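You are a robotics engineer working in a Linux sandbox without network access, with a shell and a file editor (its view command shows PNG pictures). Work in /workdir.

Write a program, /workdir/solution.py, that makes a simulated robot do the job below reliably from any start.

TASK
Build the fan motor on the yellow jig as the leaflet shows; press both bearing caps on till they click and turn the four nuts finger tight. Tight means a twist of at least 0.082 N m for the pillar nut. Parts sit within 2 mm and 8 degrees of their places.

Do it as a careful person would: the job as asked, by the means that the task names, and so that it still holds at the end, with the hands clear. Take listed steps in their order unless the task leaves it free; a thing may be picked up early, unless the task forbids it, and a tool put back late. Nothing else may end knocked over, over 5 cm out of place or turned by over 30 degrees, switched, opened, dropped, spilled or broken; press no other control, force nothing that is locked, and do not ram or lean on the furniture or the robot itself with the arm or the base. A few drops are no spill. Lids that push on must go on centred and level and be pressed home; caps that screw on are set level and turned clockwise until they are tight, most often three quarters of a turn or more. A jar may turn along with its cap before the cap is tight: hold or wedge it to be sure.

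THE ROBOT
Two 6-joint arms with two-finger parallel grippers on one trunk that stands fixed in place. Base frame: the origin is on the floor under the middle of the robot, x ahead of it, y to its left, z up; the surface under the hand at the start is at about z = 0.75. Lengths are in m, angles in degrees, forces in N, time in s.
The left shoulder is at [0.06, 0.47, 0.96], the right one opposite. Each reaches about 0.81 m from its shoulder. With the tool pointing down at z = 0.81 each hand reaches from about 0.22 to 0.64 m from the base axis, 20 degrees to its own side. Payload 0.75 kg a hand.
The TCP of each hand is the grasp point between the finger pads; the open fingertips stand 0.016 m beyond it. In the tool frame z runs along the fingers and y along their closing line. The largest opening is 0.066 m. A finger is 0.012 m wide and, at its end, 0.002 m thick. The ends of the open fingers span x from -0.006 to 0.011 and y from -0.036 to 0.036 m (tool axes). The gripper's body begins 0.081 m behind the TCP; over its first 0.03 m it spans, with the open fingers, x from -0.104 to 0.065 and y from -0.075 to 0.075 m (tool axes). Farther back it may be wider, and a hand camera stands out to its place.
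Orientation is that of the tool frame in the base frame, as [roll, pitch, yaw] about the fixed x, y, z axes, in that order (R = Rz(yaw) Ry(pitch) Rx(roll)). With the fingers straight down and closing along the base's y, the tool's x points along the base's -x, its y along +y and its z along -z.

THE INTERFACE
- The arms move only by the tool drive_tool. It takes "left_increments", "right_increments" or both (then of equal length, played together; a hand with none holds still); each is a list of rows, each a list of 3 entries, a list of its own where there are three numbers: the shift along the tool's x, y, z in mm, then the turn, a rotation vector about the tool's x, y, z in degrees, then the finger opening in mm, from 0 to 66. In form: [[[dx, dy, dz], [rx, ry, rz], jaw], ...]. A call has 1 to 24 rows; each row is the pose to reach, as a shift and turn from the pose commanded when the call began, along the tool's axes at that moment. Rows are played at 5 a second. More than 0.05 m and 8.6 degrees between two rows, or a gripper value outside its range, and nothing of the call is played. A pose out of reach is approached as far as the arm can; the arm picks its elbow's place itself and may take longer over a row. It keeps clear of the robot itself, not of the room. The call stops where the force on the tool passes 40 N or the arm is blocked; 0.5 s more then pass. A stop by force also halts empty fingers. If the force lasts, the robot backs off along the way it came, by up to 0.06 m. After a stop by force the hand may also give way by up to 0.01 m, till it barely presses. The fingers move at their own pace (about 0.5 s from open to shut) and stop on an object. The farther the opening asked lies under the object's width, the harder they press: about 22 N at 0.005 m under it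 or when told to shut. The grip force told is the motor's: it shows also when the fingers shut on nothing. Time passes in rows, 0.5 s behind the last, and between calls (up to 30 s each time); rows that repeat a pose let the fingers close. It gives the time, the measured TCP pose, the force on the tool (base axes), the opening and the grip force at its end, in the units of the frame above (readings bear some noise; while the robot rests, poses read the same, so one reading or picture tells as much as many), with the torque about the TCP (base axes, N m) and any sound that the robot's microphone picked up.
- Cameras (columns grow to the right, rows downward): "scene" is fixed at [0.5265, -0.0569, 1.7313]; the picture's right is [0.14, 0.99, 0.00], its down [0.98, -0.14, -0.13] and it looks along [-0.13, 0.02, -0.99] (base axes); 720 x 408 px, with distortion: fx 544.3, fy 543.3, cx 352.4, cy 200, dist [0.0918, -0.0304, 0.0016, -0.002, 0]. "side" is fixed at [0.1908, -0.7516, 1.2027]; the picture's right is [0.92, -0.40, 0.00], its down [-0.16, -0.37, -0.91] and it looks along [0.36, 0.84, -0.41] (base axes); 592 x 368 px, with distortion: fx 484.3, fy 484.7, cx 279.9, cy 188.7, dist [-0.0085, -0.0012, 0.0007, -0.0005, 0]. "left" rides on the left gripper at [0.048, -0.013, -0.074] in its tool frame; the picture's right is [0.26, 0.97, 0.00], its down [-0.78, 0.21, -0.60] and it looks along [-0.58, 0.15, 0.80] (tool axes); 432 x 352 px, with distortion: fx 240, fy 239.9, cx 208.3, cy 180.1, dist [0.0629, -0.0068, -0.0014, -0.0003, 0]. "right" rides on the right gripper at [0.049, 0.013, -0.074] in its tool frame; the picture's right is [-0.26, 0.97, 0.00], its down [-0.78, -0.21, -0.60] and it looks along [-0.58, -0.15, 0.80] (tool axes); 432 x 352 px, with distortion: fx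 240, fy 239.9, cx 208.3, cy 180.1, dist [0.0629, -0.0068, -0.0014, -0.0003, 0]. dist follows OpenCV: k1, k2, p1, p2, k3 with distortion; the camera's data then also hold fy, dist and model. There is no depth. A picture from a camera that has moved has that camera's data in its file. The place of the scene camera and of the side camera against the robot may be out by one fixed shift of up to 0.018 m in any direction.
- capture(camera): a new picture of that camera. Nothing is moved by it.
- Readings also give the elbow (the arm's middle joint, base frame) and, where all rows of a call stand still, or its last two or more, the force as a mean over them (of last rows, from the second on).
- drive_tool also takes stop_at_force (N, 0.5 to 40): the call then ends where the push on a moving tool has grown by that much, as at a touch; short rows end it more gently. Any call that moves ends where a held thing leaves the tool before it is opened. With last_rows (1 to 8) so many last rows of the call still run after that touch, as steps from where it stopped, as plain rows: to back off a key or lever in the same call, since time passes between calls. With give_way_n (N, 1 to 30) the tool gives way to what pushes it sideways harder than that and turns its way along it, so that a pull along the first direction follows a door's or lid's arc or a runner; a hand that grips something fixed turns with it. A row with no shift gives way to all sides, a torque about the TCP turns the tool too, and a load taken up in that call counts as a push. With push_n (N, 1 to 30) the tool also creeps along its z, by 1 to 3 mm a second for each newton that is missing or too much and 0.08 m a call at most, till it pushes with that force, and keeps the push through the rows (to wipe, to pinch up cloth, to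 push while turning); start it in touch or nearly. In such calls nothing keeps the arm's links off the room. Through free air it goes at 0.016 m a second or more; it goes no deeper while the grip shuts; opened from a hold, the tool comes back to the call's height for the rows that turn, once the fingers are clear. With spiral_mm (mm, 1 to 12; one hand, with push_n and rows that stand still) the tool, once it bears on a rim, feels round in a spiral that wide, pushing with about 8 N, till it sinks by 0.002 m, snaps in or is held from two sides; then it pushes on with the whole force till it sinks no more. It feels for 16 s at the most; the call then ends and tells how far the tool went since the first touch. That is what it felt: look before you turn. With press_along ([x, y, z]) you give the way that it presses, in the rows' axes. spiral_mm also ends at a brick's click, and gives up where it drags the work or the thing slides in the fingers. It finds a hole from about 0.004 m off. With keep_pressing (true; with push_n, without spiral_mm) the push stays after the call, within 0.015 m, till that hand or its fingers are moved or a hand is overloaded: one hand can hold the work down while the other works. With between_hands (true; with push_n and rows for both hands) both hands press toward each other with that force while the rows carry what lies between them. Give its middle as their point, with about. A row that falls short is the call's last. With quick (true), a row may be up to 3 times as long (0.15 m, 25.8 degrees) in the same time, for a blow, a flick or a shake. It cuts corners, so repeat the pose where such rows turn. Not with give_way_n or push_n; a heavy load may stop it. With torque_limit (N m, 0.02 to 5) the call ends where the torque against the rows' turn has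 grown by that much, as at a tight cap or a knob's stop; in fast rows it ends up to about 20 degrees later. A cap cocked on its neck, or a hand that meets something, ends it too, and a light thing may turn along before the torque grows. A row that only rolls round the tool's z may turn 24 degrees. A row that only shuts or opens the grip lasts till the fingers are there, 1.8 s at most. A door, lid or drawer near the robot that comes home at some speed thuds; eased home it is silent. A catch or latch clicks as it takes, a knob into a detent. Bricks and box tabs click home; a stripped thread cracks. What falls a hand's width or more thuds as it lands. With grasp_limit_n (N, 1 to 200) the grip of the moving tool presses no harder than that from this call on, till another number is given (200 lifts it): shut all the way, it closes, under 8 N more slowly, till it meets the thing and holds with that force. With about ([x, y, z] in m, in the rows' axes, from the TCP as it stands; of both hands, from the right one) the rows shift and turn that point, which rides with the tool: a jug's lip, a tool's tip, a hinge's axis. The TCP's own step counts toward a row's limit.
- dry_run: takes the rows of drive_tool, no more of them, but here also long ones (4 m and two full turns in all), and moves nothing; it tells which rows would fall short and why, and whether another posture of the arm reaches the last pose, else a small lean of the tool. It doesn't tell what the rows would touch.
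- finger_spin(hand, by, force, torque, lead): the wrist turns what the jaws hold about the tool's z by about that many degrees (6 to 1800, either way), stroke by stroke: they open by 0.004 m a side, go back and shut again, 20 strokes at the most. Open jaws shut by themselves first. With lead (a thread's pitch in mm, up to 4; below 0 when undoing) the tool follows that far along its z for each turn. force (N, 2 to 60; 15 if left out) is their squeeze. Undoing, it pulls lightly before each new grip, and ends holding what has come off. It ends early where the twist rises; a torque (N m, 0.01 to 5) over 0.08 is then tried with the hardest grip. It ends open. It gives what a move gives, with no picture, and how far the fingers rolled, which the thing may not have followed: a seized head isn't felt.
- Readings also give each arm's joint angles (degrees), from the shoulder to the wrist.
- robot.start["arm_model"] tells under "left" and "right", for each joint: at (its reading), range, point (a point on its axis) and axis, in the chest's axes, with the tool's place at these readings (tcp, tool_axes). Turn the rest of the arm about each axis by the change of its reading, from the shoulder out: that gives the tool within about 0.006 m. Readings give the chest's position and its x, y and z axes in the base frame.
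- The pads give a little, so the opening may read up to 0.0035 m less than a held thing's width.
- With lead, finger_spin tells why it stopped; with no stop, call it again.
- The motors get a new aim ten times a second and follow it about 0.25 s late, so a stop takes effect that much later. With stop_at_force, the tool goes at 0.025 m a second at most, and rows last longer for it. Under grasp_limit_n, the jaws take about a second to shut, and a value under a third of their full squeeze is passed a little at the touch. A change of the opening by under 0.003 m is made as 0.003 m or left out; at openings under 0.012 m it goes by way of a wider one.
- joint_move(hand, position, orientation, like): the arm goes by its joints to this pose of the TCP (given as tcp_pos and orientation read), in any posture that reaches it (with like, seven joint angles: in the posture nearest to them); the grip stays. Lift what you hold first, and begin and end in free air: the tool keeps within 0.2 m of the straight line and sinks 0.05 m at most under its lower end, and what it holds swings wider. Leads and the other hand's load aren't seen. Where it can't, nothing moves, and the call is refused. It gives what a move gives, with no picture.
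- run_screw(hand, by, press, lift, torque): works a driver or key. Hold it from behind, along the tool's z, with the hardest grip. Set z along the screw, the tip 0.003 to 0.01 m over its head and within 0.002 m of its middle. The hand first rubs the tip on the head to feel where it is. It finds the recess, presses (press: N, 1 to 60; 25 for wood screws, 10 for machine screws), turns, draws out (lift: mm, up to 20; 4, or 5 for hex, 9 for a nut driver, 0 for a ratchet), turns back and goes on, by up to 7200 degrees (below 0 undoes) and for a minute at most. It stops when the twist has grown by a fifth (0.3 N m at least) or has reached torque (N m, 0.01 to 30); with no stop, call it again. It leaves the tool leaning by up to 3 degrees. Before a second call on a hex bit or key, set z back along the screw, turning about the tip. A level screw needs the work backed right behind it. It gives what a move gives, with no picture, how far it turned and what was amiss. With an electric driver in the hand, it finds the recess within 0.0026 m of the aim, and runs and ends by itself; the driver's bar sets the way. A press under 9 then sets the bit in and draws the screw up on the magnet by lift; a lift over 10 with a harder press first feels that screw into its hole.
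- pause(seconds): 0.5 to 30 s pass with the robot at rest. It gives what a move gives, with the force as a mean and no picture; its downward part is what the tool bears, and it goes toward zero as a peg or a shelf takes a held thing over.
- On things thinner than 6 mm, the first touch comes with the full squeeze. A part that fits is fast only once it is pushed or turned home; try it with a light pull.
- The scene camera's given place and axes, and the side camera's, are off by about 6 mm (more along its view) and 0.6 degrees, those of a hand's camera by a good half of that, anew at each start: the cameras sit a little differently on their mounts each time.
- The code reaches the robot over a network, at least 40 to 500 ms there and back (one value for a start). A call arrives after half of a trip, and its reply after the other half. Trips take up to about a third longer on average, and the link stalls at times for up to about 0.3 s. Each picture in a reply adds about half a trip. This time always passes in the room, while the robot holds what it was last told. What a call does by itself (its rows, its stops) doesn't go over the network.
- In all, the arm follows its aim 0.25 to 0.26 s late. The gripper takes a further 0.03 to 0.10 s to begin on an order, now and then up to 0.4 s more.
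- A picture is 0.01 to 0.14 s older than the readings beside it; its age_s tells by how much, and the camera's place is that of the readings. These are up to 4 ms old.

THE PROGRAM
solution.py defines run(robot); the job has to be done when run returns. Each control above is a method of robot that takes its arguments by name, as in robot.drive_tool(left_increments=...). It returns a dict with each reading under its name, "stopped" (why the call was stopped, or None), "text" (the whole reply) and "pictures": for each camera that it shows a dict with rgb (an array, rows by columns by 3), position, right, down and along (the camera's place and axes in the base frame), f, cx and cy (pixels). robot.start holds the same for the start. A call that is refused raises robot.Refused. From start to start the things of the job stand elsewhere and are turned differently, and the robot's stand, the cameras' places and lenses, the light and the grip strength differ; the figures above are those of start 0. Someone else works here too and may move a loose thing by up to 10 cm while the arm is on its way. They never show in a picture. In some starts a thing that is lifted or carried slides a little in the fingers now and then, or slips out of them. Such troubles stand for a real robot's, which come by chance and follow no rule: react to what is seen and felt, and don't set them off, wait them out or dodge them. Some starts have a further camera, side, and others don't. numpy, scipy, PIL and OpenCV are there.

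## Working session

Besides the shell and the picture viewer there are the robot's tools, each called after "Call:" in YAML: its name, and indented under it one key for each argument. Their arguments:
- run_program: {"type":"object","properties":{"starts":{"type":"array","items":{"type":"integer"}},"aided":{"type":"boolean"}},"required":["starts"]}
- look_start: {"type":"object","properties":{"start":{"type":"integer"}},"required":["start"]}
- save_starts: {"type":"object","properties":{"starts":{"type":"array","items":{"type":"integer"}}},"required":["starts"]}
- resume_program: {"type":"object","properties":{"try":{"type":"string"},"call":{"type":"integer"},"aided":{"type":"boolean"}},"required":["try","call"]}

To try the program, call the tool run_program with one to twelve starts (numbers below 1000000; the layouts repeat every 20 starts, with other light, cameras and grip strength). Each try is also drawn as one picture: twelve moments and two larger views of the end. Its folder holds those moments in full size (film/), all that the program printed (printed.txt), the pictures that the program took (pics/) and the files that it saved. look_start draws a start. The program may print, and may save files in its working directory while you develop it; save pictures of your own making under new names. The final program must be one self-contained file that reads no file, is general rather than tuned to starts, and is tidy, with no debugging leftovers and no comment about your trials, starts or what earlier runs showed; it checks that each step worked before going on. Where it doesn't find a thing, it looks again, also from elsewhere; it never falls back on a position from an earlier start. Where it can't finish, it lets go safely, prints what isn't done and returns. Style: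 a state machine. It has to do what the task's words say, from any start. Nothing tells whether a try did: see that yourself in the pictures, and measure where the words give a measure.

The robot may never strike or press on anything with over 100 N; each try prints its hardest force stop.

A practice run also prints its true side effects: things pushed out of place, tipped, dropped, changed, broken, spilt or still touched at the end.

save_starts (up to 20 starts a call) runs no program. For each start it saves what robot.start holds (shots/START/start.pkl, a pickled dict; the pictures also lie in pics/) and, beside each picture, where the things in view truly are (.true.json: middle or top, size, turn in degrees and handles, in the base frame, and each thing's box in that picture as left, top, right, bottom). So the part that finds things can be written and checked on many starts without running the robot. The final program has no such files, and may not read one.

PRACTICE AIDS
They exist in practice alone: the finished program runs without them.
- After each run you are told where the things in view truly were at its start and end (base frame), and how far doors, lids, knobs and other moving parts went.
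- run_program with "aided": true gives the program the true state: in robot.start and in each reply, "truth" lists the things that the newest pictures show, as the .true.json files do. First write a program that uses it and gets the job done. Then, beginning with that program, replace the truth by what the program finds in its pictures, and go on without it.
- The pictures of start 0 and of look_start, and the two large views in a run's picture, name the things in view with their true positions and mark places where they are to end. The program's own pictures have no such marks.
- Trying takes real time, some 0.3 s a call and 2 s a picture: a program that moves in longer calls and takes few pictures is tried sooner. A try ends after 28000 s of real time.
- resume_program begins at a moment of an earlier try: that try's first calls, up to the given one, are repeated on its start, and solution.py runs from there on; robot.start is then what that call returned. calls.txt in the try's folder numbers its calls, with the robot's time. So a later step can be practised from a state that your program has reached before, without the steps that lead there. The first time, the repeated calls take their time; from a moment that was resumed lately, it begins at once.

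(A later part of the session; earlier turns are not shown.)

View /workdir/v/a.png

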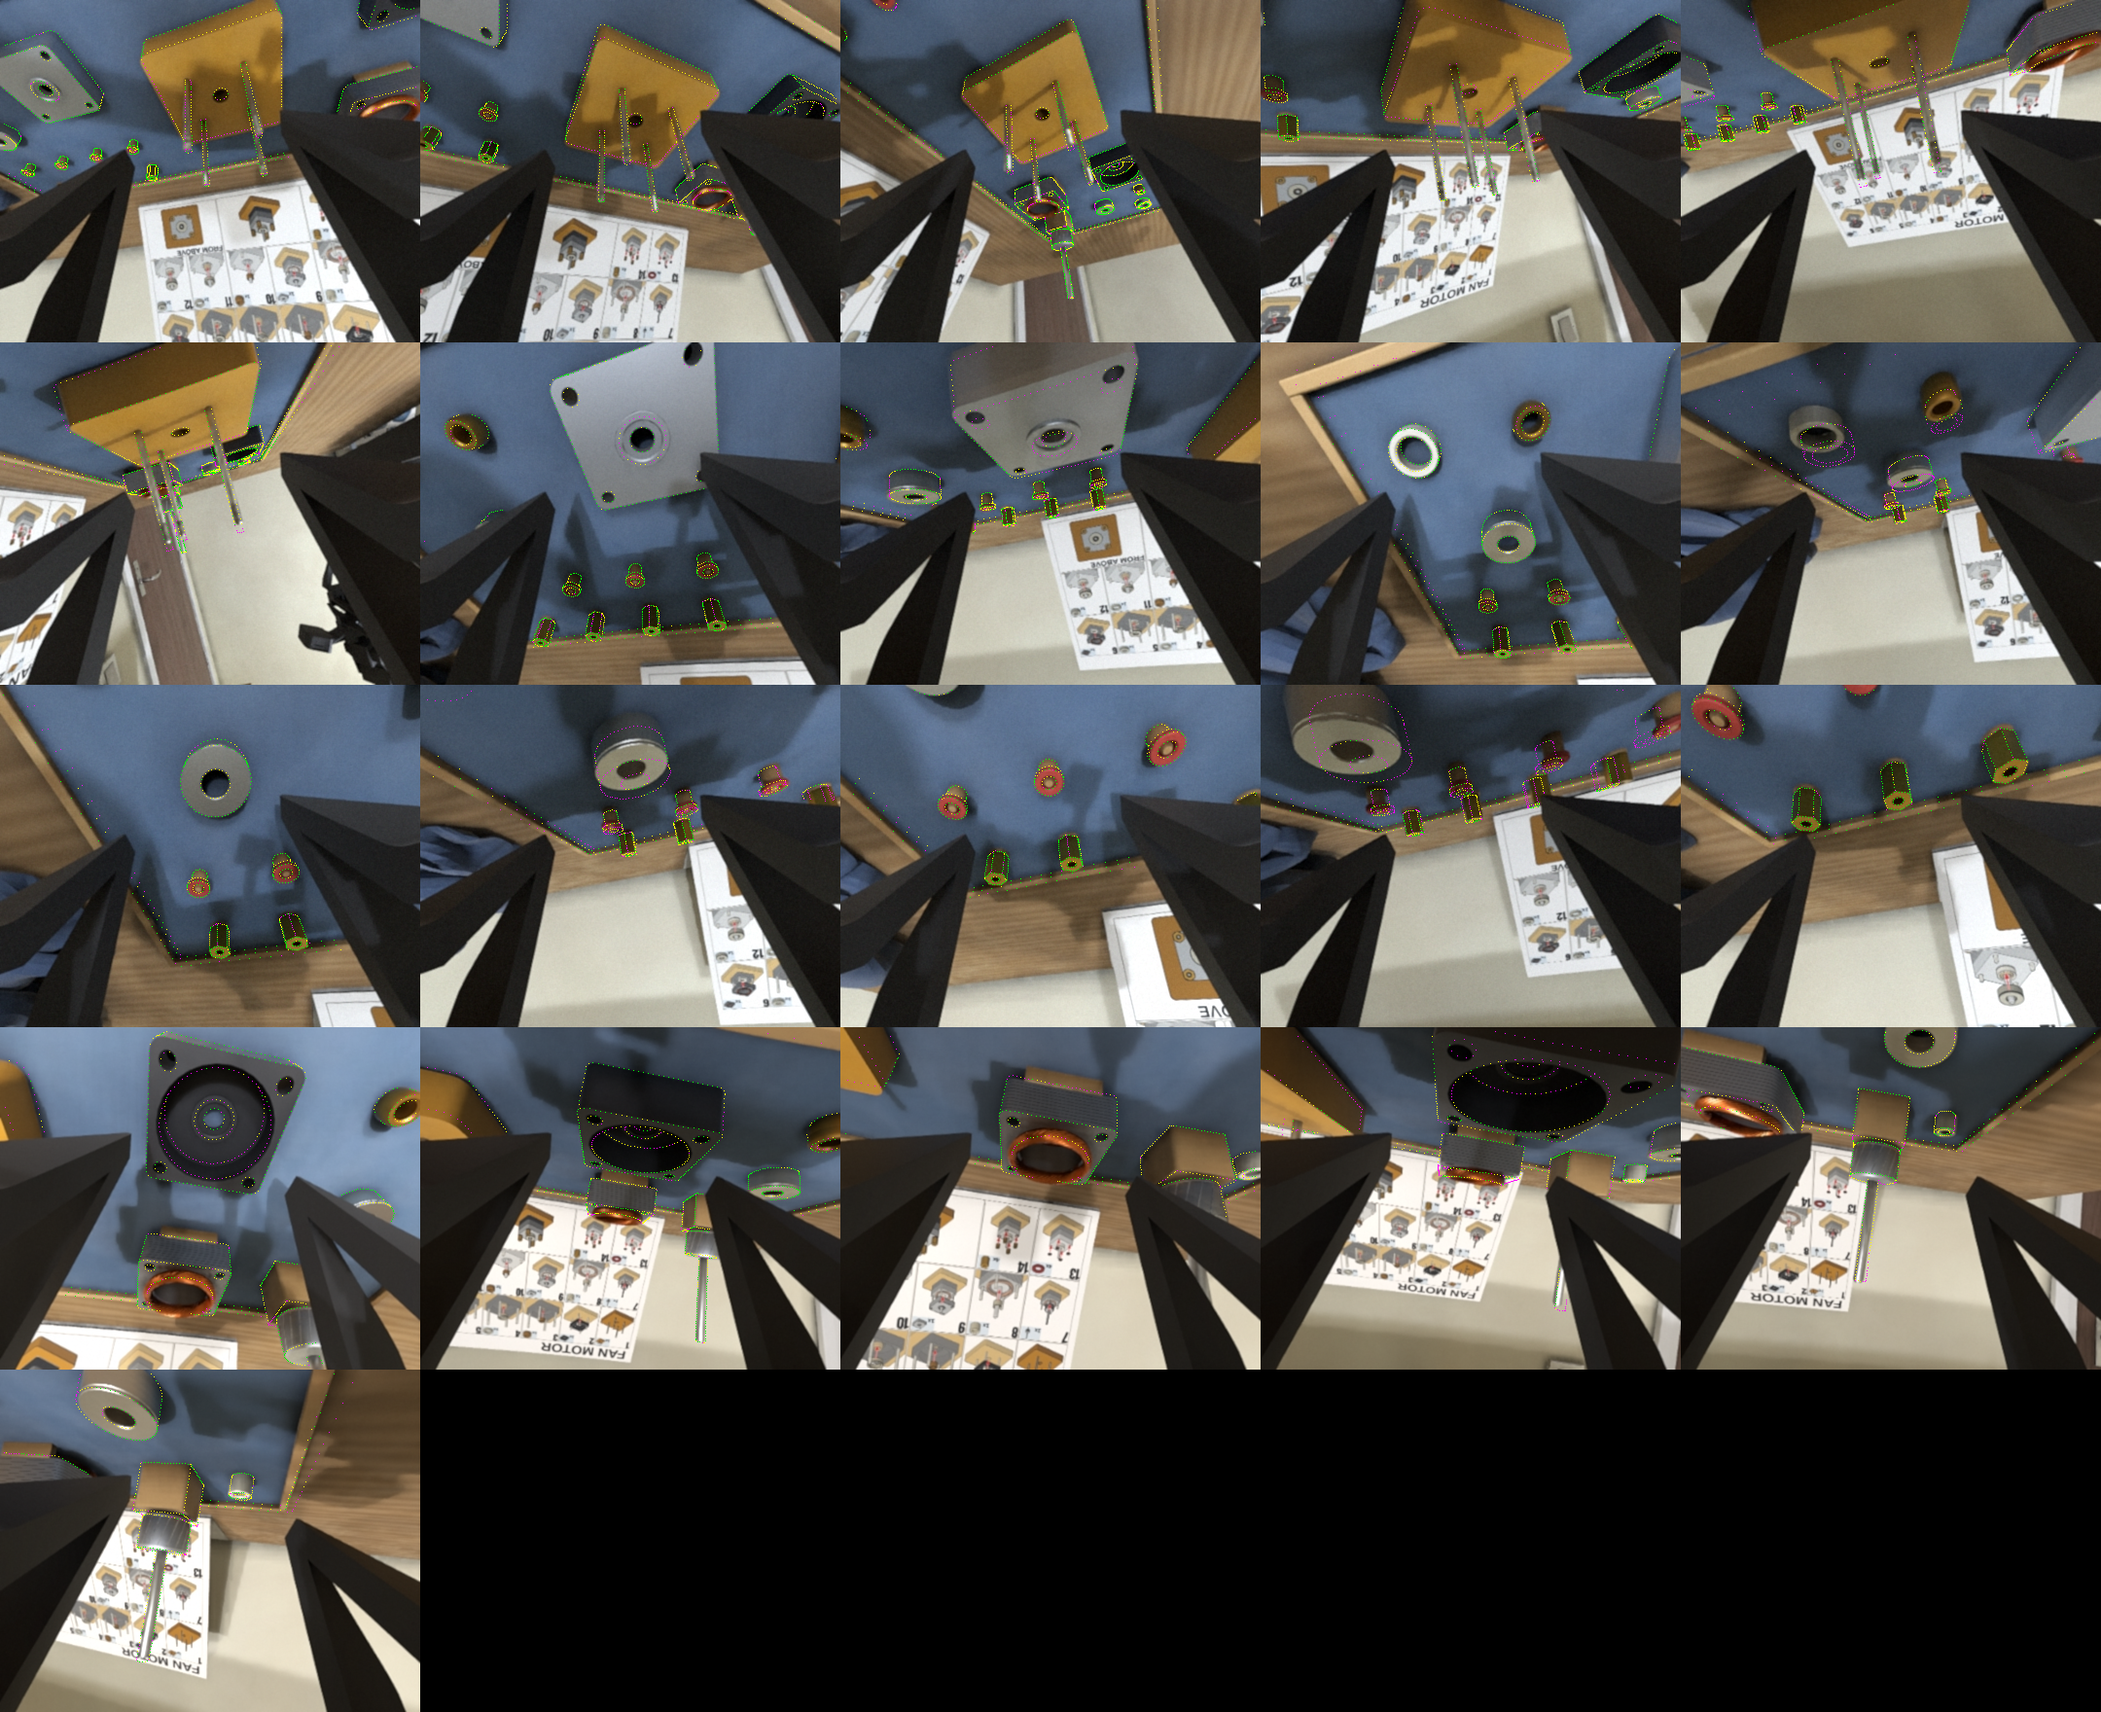

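```bash
cd /workdir && ls -la . dev runs && cat dev/kin.py dev/arm.py
```

```text
.:
total 44
drwxr-xr-x  8 agent agent 4096 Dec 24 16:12 .
drwxr-xr-x 22 root  root  4096 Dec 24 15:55 ..
drwxr-xr-x  3 agent agent 4096 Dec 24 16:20 dev
-rw-r--r--  1 agent agent  721 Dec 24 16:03 mont.py
drwxr-xr-x  2 agent agent 4096 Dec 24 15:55 pics
drwxr-xr-x  9 agent agent 4096 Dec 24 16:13 runs
drwxr-xr-x 22 agent agent 4096 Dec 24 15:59 shots
-rw-r--r--  1 agent agent 1185 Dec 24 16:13 solution.py
drwxr-xr-x  3 agent agent 4096 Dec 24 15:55 start0
drwxr-xr-x  2 agent agent 4096 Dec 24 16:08 v

dev:
total 80
drwxr-xr-x 3 agent agent  4096 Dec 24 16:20 .
drwxr-xr-x 8 agent agent  4096 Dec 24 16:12 ..
drwxr-xr-x 2 agent agent  4096 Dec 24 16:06 __pycache__
-rw-r--r-- 1 agent agent  3205 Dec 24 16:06 arm.py
-rw-r--r-- 1 agent agent  2134 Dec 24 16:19 cal.py
-rw-r--r-- 1 agent agent  1224 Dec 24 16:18 dbg.py
-rw-r--r-- 1 agent agent   777 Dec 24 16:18 f1.py
-rw-r--r-- 1 agent agent  2196 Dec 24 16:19 f2.py
-rw-r--r-- 1 agent agent  4858 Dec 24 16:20 g1.py
-rw-r--r-- 1 agent agent   593 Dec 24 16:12 h1.py
-rw-r--r-- 1 agent agent   619 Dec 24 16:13 h2.py
-rw-r--r-- 1 agent agent  1767 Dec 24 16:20 hand.py
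-rw-r--r-- 1 agent agent  1671 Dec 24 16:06 kin.py
-rw-r--r-- 1 agent agent  3482 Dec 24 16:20 poses.pkl
-rw-r--r-- 1 agent agent  2335 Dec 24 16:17 tri.py
-rw-r--r-- 1 agent agent 15437 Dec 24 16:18 vis.py

runs:
total 36
drwxr-xr-x 9 agent agent 4096 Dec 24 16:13 .
drwxr-xr-x 8 agent agent 4096 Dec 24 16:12 ..
drwxr-xr-x 4 agent agent 4096 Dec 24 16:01 002_start2
drwxr-xr-x 4 agent agent 4096 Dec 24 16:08 003_start2
drwxr-xr-x 4 agent agent 4096 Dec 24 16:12 004_start2
drwxr-xr-x 4 agent agent 4096 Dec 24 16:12 004_start3
drwxr-xr-x 4 agent agent 4096 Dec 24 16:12 004_start8
drwxr-xr-x 4 agent agent 4096 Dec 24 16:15 005_start2
drwxr-xr-x 4 agent agent 4096 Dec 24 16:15 005_start8
import numpy as np
from scipy.spatial.transform import Rotation as Rot
def rpy(o): return Rot.from_euler('xyz', o, degrees=True).as_matrix()
def to_rpy(R): return Rot.from_matrix(R).as_euler('xyz', degrees=True)
def rv(v): return Rot.from_rotvec(np.asarray(v,float), degrees=True).as_matrix()
def to_rv(R): return Rot.from_matrix(R).as_rotvec(degrees=True)
def Rz(a): return rv([0,0,a])
def Ry(a): return rv([0,a,0])
def Rx(a): return rv([a,0,0])
DOWN = np.diag([-1.,1,-1])
SH={'left':np.array([0.06,0.47,0.96]),'right':np.array([0.06,-0.47,0.96])}
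SG={'left':-1,'right':1}
L3=0.1997
def fk(n,q,frames=False):
    s=SG[n]
    R1=Rz(s*q[0]); R2=R1@Ry(q[1]); E=SH[n]+R2@[0.06,0,0.3]
    R4=R2@Ry(q[2]); W=E+R4@[0,0,0.3]; R5=R4@Rz(s*q[3]); R6=R5@Ry(q[4]); R7=R6@Rz(s*q[5])
    p=W+R7[:,2]*L3
    if frames: return p,R7,[(SH[n],s*np.array([0,0,1.])),(SH[n],R1[:,1]),(E,R1[:,1]),(W,s*R4[:,2]),(W,R5[:,1]),(W,s*R6[:,2])]
    return p,R7
def ik(n,p,R):
    s=SG[n]; W=np.asarray(p)-R[:,2]*L3-SH[n]
    az=np.degrees(np.arctan2(W[1],W[0])); r=np.hypot(W[0],W[1]); d=np.linalg.norm(W)
    a,b=np.hypot(.06,.3),.3
    c=(d*d-a*a-b*b)/(2*a*b)
    if c>1: return None
    e=np.arccos(c); off=np.arctan2(.06,.3)
    q2=np.degrees(np.arctan2(r,W[2])-np.arctan2(b*np.sin(e),a+b*np.cos(e))-off); q4=np.degrees(e+off)
    M=(Rz(az)@Ry(q2+q4)).T@R
    z=Rot.from_matrix(M).as_euler('ZYZ',degrees=True)
    return np.array([s*az,q2,q4,s*z[0],z[1],s*z[2]])
def reach(n,p,R): return np.linalg.norm(np.asarray(p)-R[:,2]*L3-SH[n])
def tool(yaw,tilt=0,side=0):
    """yaw: heading of the camera's view; tilt>0: fingers point ahead along the heading"""
    return Rz(yaw)@Ry(-tilt)@Rx(side)@DOWN
import numpy as np, pickle
from kin import *
CAM={'left':(np.array([0.048,-0.013,-0.074]),np.array([[0.26,0.97,0],[-0.78,0.21,-0.6],[-0.58,0.15,0.8]]).T),
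     'right':(np.array([0.049,0.013,-0.074]),np.array([[-0.26,0.97,0],[-0.78,-0.21,-0.6],[-0.58,-0.15,0.8]]).T)}
LOG=[]
def slim(o): return {k:v for k,v in o.items() if k not in('arm_model',)}
def save(): pickle.dump(LOG,open('log.pkl','wb'))
def view(n,target,R,dist,px=(208,100)):
    c,A=CAM[n]; d=A@np.array([(px[0]-208.3)/240,(px[1]-180.1)/240,1]); d/=np.linalg.norm(d)
    return np.array(target)-R@(c+d*dist)
class Arm:
    def __init__(s, robot, name):
        s.r=robot; s.n=name; s.o=robot.start
        s.p=np.array(robot.start[name+'_tcp_pos']); s.R=rpy(robot.start[name+'_orientation']); s.jaw=robot.start[name+'_finger_gap']*1000
    def read(s): return np.array(s.o[s.n+'_tcp_pos']),rpy(s.o[s.n+'_orientation'])
    def home(s):
        p,R=s.read(); p=p+[0,0,0.01]
        s.o=s.r.joint_move(hand=s.n,position=list(p),orientation=list(to_rpy(R)),like=s.o[s.n+'_joint angles'])
        s.p,s.R=p,R; print('home',p,s.o['text'])
    def play(s,poses,jaw=None,hold=2,tag='',**kw):
        jaw=s.jaw if jaw is None else jaw
        poses=list(poses)+[poses[-1]]*hold
        while poses:
            part,poses=poses[:24],poses[24:]
            rows=[[list(s.R.T@(p-s.p)*1000),list(to_rv(s.R.T@R)),float(jaw)] for p,R in part]
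            s.o=s.r.drive_tool(**{s.n+'_increments':rows},**kw)
            s.p,s.R=part[-1]; s.jaw=jaw
            LOG.append(dict(kind='move',tag=tag,arm=s.n,cp=s.p,cR=s.R,o=slim(s.o)))
            extra=[l for l in s.o['text'].split('\n') if not l.startswith(('clock','left_','right_','chest','left joints','right joints'))]
            if extra or s.o['stopped']: print('   !!',s.o['stopped'],extra)
        return s.o
    def go(s,p,R,jaw=None,step=0.03,quiet=False,**kw):
        p=np.array(p,float)
        q=ik(s.n,p,R)
        if q is None or q[1]>69 or abs(q[5])>172 or reach(s.n,p,R)>0.602:
            print('UNREACHABLE',s.n,p,q); return None
        q0=ik(s.n,s.p,s.R)
        # roll about the tool's z is interpolated as the joint sees it
        r=to_rv(s.R.T@R); 
        z0,z1=s.R[:,2],R[:,2]; ax=np.cross(z0,z1); an=np.degrees(np.arctan2(np.linalg.norm(ax),z0@z1)); ax=ax/max(np.linalg.norm(ax),1e-9)*an
        roll=to_rv((rv(ax)@s.R).T@R)[2]
        want=SG[s.n]*(q[5]-q0[5]); roll+=360*np.round((want-roll)/360)
        W0=s.p-z0*L3; W1=p-z1*L3
        n=int(max(1,np.ceil((np.linalg.norm(p-s.p)+0.002*an)/step),np.ceil(np.hypot(an,roll)/7.5)))
        poses=[]
        for k in range(1,n+1):
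            t=k/n; Rk=rv(ax*t)@s.R@Rz(roll*t); pk=s.p+(p-s.p)*t
            if reach(s.n,pk,Rk)>0.602: pk=W0+(W1-W0)*t+Rk[:,2]*L3
            poses.append((pk,Rk))
        s.play(poses,jaw,**kw)
        a,B=s.read()
        if not quiet: print(s.n,'cmd',np.round(p,4),'err',np.round((a-p)*1000,1),np.round(to_rv(B@R.T),1),'q',s.o[s.n+'_joint angles'],s.o['clock'])
        return s.o
    def cap(s,tag='',cam=None):
        o=s.r.capture(camera=cam or s.n); LOG.append(dict(kind='pic',tag=tag,arm=cam or s.n,pic=o['pictures'][cam or s.n],o=slim(s.o),truth=o.get('truth'),cp=s.p,cR=s.R)); return o
```

```bash
cd /workdir && cat dev/vis.py dev/hand.py
```

```text
import cv2
import numpy as np
from scipy.spatial import ConvexHull
from kin import *

UP = np.array([0., 0., 1.])


def unit(v):
    return v / np.maximum(np.linalg.norm(v, axis=-1, keepdims=True), 1e-12)


class Frame:
    """A rigid frame (mm). It may ride on a parent; with a prior, a fit may move it."""

    def __init__(self, R=None, p=(0, 0, 0), parent=None):
        self.R = np.eye(3) if R is None else np.array(R, float)
        self.p = np.array(p, float)
        self.parent = parent
        self.prior = None
        self.cov = None

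    def world(self):
        if self.parent is None:
            return self.R, self.p
        R, p = self.parent.world()
        return R @ self.R, R @ self.p + p

    def chain(self):
        return [self] + (self.parent.chain() if self.parent else [])

    def loosen(self, shift, turn, lever=(0, 0, 0)):
        """Let a fit move the frame: spreads in mm and degrees, along the parent's axes, about a point."""
        sigma = np.r_[np.broadcast_to(shift, 3), np.radians(np.broadcast_to(turn, 3))]
        A = np.eye(6)
        A[:3, 3:] = np.cross(lever, np.eye(3)).T
        return self.believe(A @ np.diag(np.maximum(sigma, 1e-5) ** 2) @ A.T)

    def believe(self, cov):
        self.prior = (self.R.copy(), self.p.copy(), np.linalg.inv(cov))
        return self

    def fix(self):
        self.prior = None
        return self

    def nudge(self, d):
        self.p = self.p + d[:3]
        self.R = Rot.from_rotvec(d[3:]).as_matrix() @ self.R

    def offset(self):
        R, p, _ = self.prior
        return np.r_[self.p - p, Rot.from_matrix(self.R @ R.T).as_rotvec()]

    def move_to(self, parent):
        R, p = self.world()
        A, b = parent.world() if parent else (np.eye(3), np.zeros(3))
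        self.R, self.p, self.parent = A.T @ R, A.T @ (p - b), parent
        return self


class Shape:
    """What a camera can see of a solid: its rims, the outlines of its round walls, and what it hides."""

    def __init__(self, step=1.5):
        self.step = step
        self.points, self.tangents = np.zeros((0, 3)), np.zeros((0, 3))
        self.walls, self.slabs = np.zeros((0, 5)), np.zeros((0, 7))
        self.hulls = []

    def _count(self, length):
        return max(2, int(round(length / self.step)))

    def line(self, a, b, n=None):
        a, b = np.array(a, float), np.array(b, float)
        n = n or self._count(np.linalg.norm(b - a))
        t = (np.arange(n)[:, None] + .5) / n
        self.points = np.r_[self.points, a + t * (b - a)]
        self.tangents = np.r_[self.tangents, np.tile((b - a) / n, (n, 1))]
        return self

    def ring(self, r, z, at=(0, 0), arc=(0, 360)):
        span = np.radians(arc[1] - arc[0])
        n = self._count(r * span)
        a = np.radians(arc[0]) + span * (np.arange(n) + .5) / n
        c, s = np.cos(a), np.sin(a)
        self.points = np.r_[self.points, np.c_[at[0] + r * c, at[1] + r * s, z + 0 * a]]
        self.tangents = np.r_[self.tangents, np.c_[-s, c, 0 * a] * r * span / n]
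        return self

    def square(self, half, corner, z):
        k = half - corner
        for turn in (0, 90, 180, 270):
            A = Rz(turn)
            self.line(A @ [half, -k, z], A @ [half, k, z])
            if corner > 1:
                self.ring(corner, z, (A @ [k, k, 0])[:2], (turn, turn + 90))
        return self

    def wall(self, r, z0, z1, at=(0, 0)):
        n = self._count(z1 - z0)
        z = z0 + (z1 - z0) * (np.arange(n) + .5) / n
        self.walls = np.r_[self.walls, [[at[0], at[1], h, r, (z1 - z0) / n] for h in z]]
        return self

    def slab(self, half, z0, z1, corner=None, hole=0., at=(0, 0)):
        self.slabs = np.r_[self.slabs, [[at[0], at[1], half, half if corner is None else corner, hole, z0, z1]]]
        return self

    def tube(self, r, z0, z1, hole=0., at=(0, 0)):
        self.ring(r, z0, at).ring(r, z1, at).wall(r, z0, z1, at).slab(r, z0, z1, hole=hole, at=at)
        return self.ring(hole, z1, at) if hole else self

    def block(self, half, corner, z0, z1, hole=0., foot=True):
        self.square(half, corner, z1).slab(half, z0, z1, corner, hole)
        if foot:
            self.square(half, corner, z0)
        for at in corners(half - corner):
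            self.wall(corner, z0, z1, at)
        return self

    def hull(self, points):
        self.hulls.append(np.unique(ConvexHull(points).equations.round(6), axis=0))
        return self

    def edges(self, eye):
        """Edge points and tangents, with the walls' outlines as seen from the eye."""
        w = self.walls
        if not len(w):
            return self.points, self.tangents
        d = eye[:2] - w[:, :2]
        a = np.arctan2(d[:, 1], d[:, 0])
        b = np.arccos(np.minimum(w[:, 3] / np.maximum(np.hypot(*d.T), 1e-6), 1))
        a, w = np.r_[a + b, a - b], np.r_[w, w]
        P = w[:, :3] + w[:, 3:4] * np.c_[np.cos(a), np.sin(a), 0 * a]
        return np.r_[self.points, P], np.r_[self.tangents, w[:, 4:5] * UP]

    def hides(self, P, eye):
        """Which of these points the solid hides from the eye."""
        D = eye - P
        D[np.abs(D) < 1e-6] = 1e-6
        hidden = np.zeros(len(P), bool)
        if len(self.slabs):
            s = self.slabs[:, None, :]
            ta, tb = (s[..., 5] + .15 - P[:, 2]) / D[:, 2], (s[..., 6] - .15 - P[:, 2]) / D[:, 2]
            ox, oy = P[:, 0] - s[..., 0], P[:, 1] - s[..., 1]
            dd = D[:, 0] ** 2 + D[:, 1] ** 2
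            mid = -(ox * D[:, 0] + oy * D[:, 1]) / dd
            outer = (s[..., 2] - s[..., 3]) * 1.4143 + s[..., 3]
            chord = np.sqrt(np.maximum(mid ** 2 + (outer ** 2 - ox ** 2 - oy ** 2) / dd, 0))
            t0 = np.maximum(np.maximum(np.minimum(ta, tb), mid - chord), 0)
            t1 = np.minimum(np.minimum(np.maximum(ta, tb), mid + chord), 1)
            k, i = np.nonzero(t1 > t0)
            t = t0[k, i, None] + (t1 - t0)[k, i, None] * np.linspace(0, 1, 11)
            x, y = ox[k, i, None] + t * D[i, :1], oy[k, i, None] + t * D[i, 1:2]
            half, corner, hole = self.slabs[k, 2:5].T[..., None]
            qx, qy = np.abs(x) - half + corner, np.abs(y) - half + corner
            depth = corner - np.hypot(np.maximum(qx, 0), np.maximum(qy, 0)) - np.minimum(np.maximum(qx, qy), 0)
            hidden[i[((depth > .12) & ((np.hypot(x, y) > hole + .12) | (hole == 0))).any(1)]] = True
        for planes in self.hulls:
            out, rate = P @ planes[:, :3].T + planes[:, 3], D @ planes[:, :3].T
            t = -out / np.where(np.abs(rate) < 1e-9, 1e-9, rate)
            hidden |= np.where(rate < 0, t, 0).max(1, initial=0) < np.where(rate >= 0, t, 1).min(1, initial=1)
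        return hidden


def corners(k):
    return [(k, k), (-k, k), (-k, -k), (k, -k)]


class Body(Frame):
    def __init__(self, shape, R=None, p=(0, 0, 0), parent=None, name=''):
        super().__init__(R, p, parent)
        self.shape, self.name = shape, name


class View:
    """A picture, its lens and the frame of its camera."""

    def __init__(self, pic, frame, screens=()):
        self.rgb = pic['rgb']
        self.frame, self.screens = frame, list(screens)
        self.focal = np.array([pic['f'], pic.get('fy', pic['f'])])
        self.centre = np.array([pic['cx'], pic['cy']])
        self.dist = np.array(pic.get('dist', np.zeros(5)), float)
        self.size = np.array(self.rgb.shape[1::-1])
        img = cv2.GaussianBlur(self.rgb.astype(np.float32), (0, 0), .6)
        self.img = img
        level = cv2.GaussianBlur(img.mean(2), (0, 0), 2.)[..., None] + 25
        slopes = []
        for dx, dy in ((1, 0), (0, 1)):
            g = cv2.Scharr(img, cv2.CV_32F, dx, dy) / 32
            shade = (g * img).sum(2, keepdims=True) / ((img * img).sum(2, keepdims=True) + 1) * img
            slopes.append((shade + 2.5 * (g - shade)) / level)
        self.gx, self.gy = slopes

    def local(self, X):
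        R, p = self.frame.world()
        return (X - p) @ R

    def pixels(self, C):
        xy = C[..., :2] / np.maximum(C[..., 2:], 1e-3)
        xy = np.clip(xy, -2, 2)
        x, y = xy[..., 0], xy[..., 1]
        k1, k2, p1, p2, k3 = self.dist
        r2 = x * x + y * y
        rr = np.minimum(r2, 1.6)
        k = 1 + rr * (k1 + rr * (k2 + rr * k3))
        return np.stack([x * k + 2 * p1 * x * y + p2 * (r2 + 2 * x * x),
                         y * k + p1 * (r2 + 2 * y * y) + 2 * p2 * x * y], -1) * self.focal + self.centre

    def project(self, X):
        return self.pixels(self.local(np.asarray(X, float)))

    def inside(self, uv, margin=2):
        return ((uv > margin) & (uv < self.size - 1 - margin)).all(-1)

    def rays(self, uv):
        K = np.array([[self.focal[0], 0, self.centre[0]], [0, self.focal[1], self.centre[1]], [0, 0, 1]])
        xy = cv2.undistortPoints(np.asarray(uv, float).reshape(-1, 1, 2), K, self.dist)[:, 0]
        return unit(np.c_[xy, np.ones(len(xy))] @ self.frame.world()[0].T)

    @staticmethod
    def sample(img, uv):
        flat = np.ascontiguousarray(uv, np.float32).reshape(-1, uv.shape[-2] if uv.ndim > 2 else 1, 2)
        out = [cv2.remap(img, flat[k:k + 30000], None, cv2.INTER_LINEAR) for k in range(0, len(flat), 30000)]
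        return np.concatenate(out).reshape(uv.shape[:-1] + img.shape[2:])

    def strength(self, uv, n):
        """How clear an edge with normal n is at these pixels."""
        gx, gy = self.sample(self.gx, uv), self.sample(self.gy, uv)
        nx, ny = n[..., :1].astype(np.float32), n[..., 1:].astype(np.float32)
        across, along = gx * nx + gy * ny, gy * nx - gx * ny
        return np.sqrt((across * across).sum(-1)) - .8 * np.sqrt((along * along).sum(-1))

    def clear(self, X, bodies):
        """Which of these points nothing hides."""
        eye = self.frame.world()[1]
        seen = np.ones(len(X), bool)
        for b in list(bodies) + [s for s in self.screens if s not in bodies]:
            R, p = b.world()
            if seen.any():
                seen[seen] = ~b.shape.hides((X[seen] - p) @ R, (eye - p) @ R)
        return seen


class Edges:
    """The edge points of some bodies that a view shows, and where the picture has them."""

    def __init__(self, view, bodies, others=()):
        self.view, self.bodies = view, bodies
        eye = view.frame.world()[1]
        P, X, T, who = [], [], [], []
        for k, b in enumerate(bodies):
            R, p = b.world()
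            a, t = b.shape.edges((eye - p) @ R)
            P.append(a), X.append(a @ R.T + p), T.append(t @ R.T), who.append(np.full(len(a), k))
        P, X, T, who = map(np.concatenate, (P, X, T, who))
        C = view.local(X)
        uv = view.pixels(C)
        keep = (C[:, 2] > 15) & view.inside(uv, 3)
        keep[keep] = view.clear(X[keep], list(bodies) + [b for b in others if b not in bodies])
        self.index = np.nonzero(keep)[0]
        self.P, self.who, self.uv = P[keep], who[keep], uv[keep]
        t = view.project(X[keep] + T[keep] * .5) - view.project(X[keep] - T[keep] * .5)
        self.share = np.minimum(np.linalg.norm(t, axis=1) / 3, 1.3)
        self.normal = unit(t) @ [[0, 1], [-1, 0]]
        self.target, self.weight = self.uv, np.zeros(len(self.uv))

    def seek(self, span):
        """Look along each normal, up to span pixels, for the edge."""
        if not len(self.uv):
            return self
        s = np.arange(-np.ceil(span) - .5, np.ceil(span) + 1, .5)
        at = self.uv[:, None] + s[:, None] * self.normal[:, None]
        m = self.view.strength(at, self.normal[:, None])
        a, b, c = m[:, :-2], m[:, 1:-1], m[:, 2:]
        clarity = np.maximum(b, 0) ** 2 / (b * b + .05 ** 2)
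        score = np.where((b >= a) & (b > c), clarity * np.sqrt(np.abs(b)) * np.exp(-(s[1:-1] / span) ** 2 * 1.5), 0)
        k, i = score.argmax(1), np.arange(len(m))
        fine = .25 * (a[i, k] - c[i, k]) / np.minimum(a[i, k] - 2 * b[i, k] + c[i, k], -1e-9)
        self.target = self.uv + (s[1:-1][k] + np.clip(fine, -.3, .3))[:, None] * self.normal
        self.weight = np.where(score[i, k] > 0, clarity[i, k], 0) * self.share
        return self

    def points(self):
        X = np.empty_like(self.P)
        for k, b in enumerate(self.bodies):
            R, p = b.world()
            X[self.who == k] = self.P[self.who == k] @ R.T + p
        return X

    def misses(self, X=None):
        return ((self.view.project(self.points() if X is None else X) - self.target) * self.normal).sum(1)

    def rows(self, free):
        """The misses in pixels and their slopes against the free frames."""
        X = self.points()
        C = self.view.local(X)
        n = self.normal * self.view.focal / C[:, 2:]
        g = np.c_[n, -(n * C[:, :2]).sum(1) / C[:, 2]] @ self.view.frame.world()[0].T
        J = np.zeros((len(X), 6 * len(free)))
        for j, f in enumerate(free):
            sign = np.array([f in b.chain() for b in self.bodies], float)[self.who] - (f in self.view.frame.chain())
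            i = np.nonzero(sign)[0]
            A = f.parent.world()[0] if f.parent else np.eye(3)
            J[i, 6 * j:6 * j + 6] = sign[i, None] * np.c_[g[i] @ A, np.cross(X[i] - f.world()[1], g[i]) @ A]
        return self.misses(X), J

    def agreement(self, body=None, within=.9):
        """The share of the expected edges that the picture shows, and their length in pixels."""
        i = np.ones(len(self.who), bool) if body is None else self.who == self.bodies.index(body)
        total = self.share[i].sum()
        return (self.weight * (np.abs(self.misses()) < within))[i].sum() / max(total, 1e-6), 3 * total


def fit(sightings, free, others=(), spans=(5, 3, 2, 1.5)):
    """Move the free frames till the bodies' edges lie on those in the pictures. sightings: (view, bodies)."""
    for span in spans:
        found = [Edges(view, bodies, others).seek(span) for view, bodies in sightings]
        for scale in (span * .6, span * .4, span * .3):
            H, g = np.zeros((6 * len(free),) * 2), np.zeros(6 * len(free))
            for e in found:
                r, J = e.rows(free)
                w = e.weight / (1 + (r / scale) ** 2) ** 2 / max(scale, .8) ** 2
                H += J.T @ (J * w[:, None])
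                g += J.T @ (w * r)
            for j, f in enumerate(free):
                k = slice(6 * j, 6 * j + 6)
                H[k, k] += f.prior[2]
                g[k] += f.prior[2] @ f.offset()
            cov = np.linalg.inv(H)
            step = -cov @ g
            for j, f in enumerate(free):
                k = slice(6 * j, 6 * j + 6)
                f.nudge(step[k])
                f.cov = cov[k, k]
    return found


def slide(view, bodies, others=(), span=20, step=2., rolls=(0,), pivot=None):
    """The shift (pixels) and roll of the bodies' edges that matches the picture best, with its score."""
    e = Edges(view, bodies, others)
    if len(e.uv) < 5:
        return np.zeros(2), 0, 0.
    i = np.arange(0, len(e.uv), len(e.uv) // 300 + 1)
    s = np.arange(-span, span + .01, step)
    shifts = np.stack(np.meshgrid(s, s), -1).reshape(-1, 2)
    pivot = view.centre if pivot is None else pivot
    best = (np.zeros(2), 0, -1.)
    for roll in rolls:
        A = Rz(roll)[:2, :2]
        m = np.maximum(view.strength(((e.uv[i] - pivot) @ A.T + pivot)[:, None] + shifts, (e.normal[i] @ A.T)[:, None]), 0)
        score = e.share[i] @ (m / (m + .08)) / e.share[i].sum()
        if score.max() > best[2]:
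            best = (shifts[score.argmax()], roll, score.max())
    return best
from vis import *
MOUNT={'left':([48.5,-12.9,-72.9],[-31.15,-24.0,72.46]),'right':([48.5,12.9,-73.6],[-25.68,-33.4,100.8])}
def finger_shape(side):
    m=np.array([1,side,1]); S=Shape()
    S.line([10.9,0,16.1]*m,[1,0,16.1]*m,14).line([10.9,1.63,16.1]*m,[19.5,23.74,-30]*m,40).line([1,0,16.1]*m,[-19.05,5.47,-40]*m,40)
    return S
def finger_screen(side,g=0.6):
    m=np.array([1,side,1]); S=Shape()
    S.hull(np.array([[10.9+g,-g,16.1+g],[1-g,-g,16.1+g],[10.9+g,1.6+g,16.1+g],[1-g,1.6+g,16.1+g],[21.5+g,6.3-g,-40],[21.5+g,28.5+g,-40],[-19-g,5.5-g,-40],[-19-g,26,-40],[-27,7.5,-66],[-27,28,-66],[21,8.5,-66],[21,30,-66]])*m)
    S.hull(np.array([[x,y,z] for x,z in ((21,-38),(31,-50),(33,-58),(29,-68),(15,-68),(15,-40)) for y in (7,31)])*m)
    return S
FS={s:finger_shape(s) for s in (1,-1)}; FH={s:finger_screen(s) for s in (1,-1)}
def mount_fit(n,pic,gap=66):
    c=Frame(rv(MOUNT[n][1]),MOUNT[n][0]).loosen(4,.35); v=View(pic,c); bs=[Body(FS[s],p=(0,s*gap/2,0)) for s in (1,-1)]
    e=Edges(v,bs); X=e.points()
    G=np.stack(np.meshgrid(*[np.arange(-11,11.1,.8)]*2,np.arange(-14,14.1,2.)),-1).reshape(-1,3)
    m=np.maximum(v.strength(v.pixels(v.local(X[::3])[:,None]-G[None]),e.normal[::3,None]),0)
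    c.p=c.p+c.R@G[(m/(m+.1)).mean(0).argmax()]
    f=fit([(v,bs)],[c],spans=(8,5,3,2,1.5))
    return c.fix(),f[0].agreement()[0]
def hand_view(n,pic,o,mount):
    nominal=Frame(rv(MOUNT[n][1]),MOUNT[n][0])
    R=np.c_[pic['right'],pic['down'],pic['along']]; u,_,v=np.linalg.svd(R); R=u@v@nominal.R.T
    T=Frame(R,np.array(pic['position'])*1000-R@nominal.p)
    gap=o[n+'_finger_gap']*1000
    v=View(pic,Frame(mount.R,mount.p,T),[Body(FH[s],p=(0,s*gap/2,0),parent=T) for s in (1,-1)])
    v.tool=T; v.read=(T.R.copy(),T.p.copy()); v.o=o; v.n=n
    return v
```

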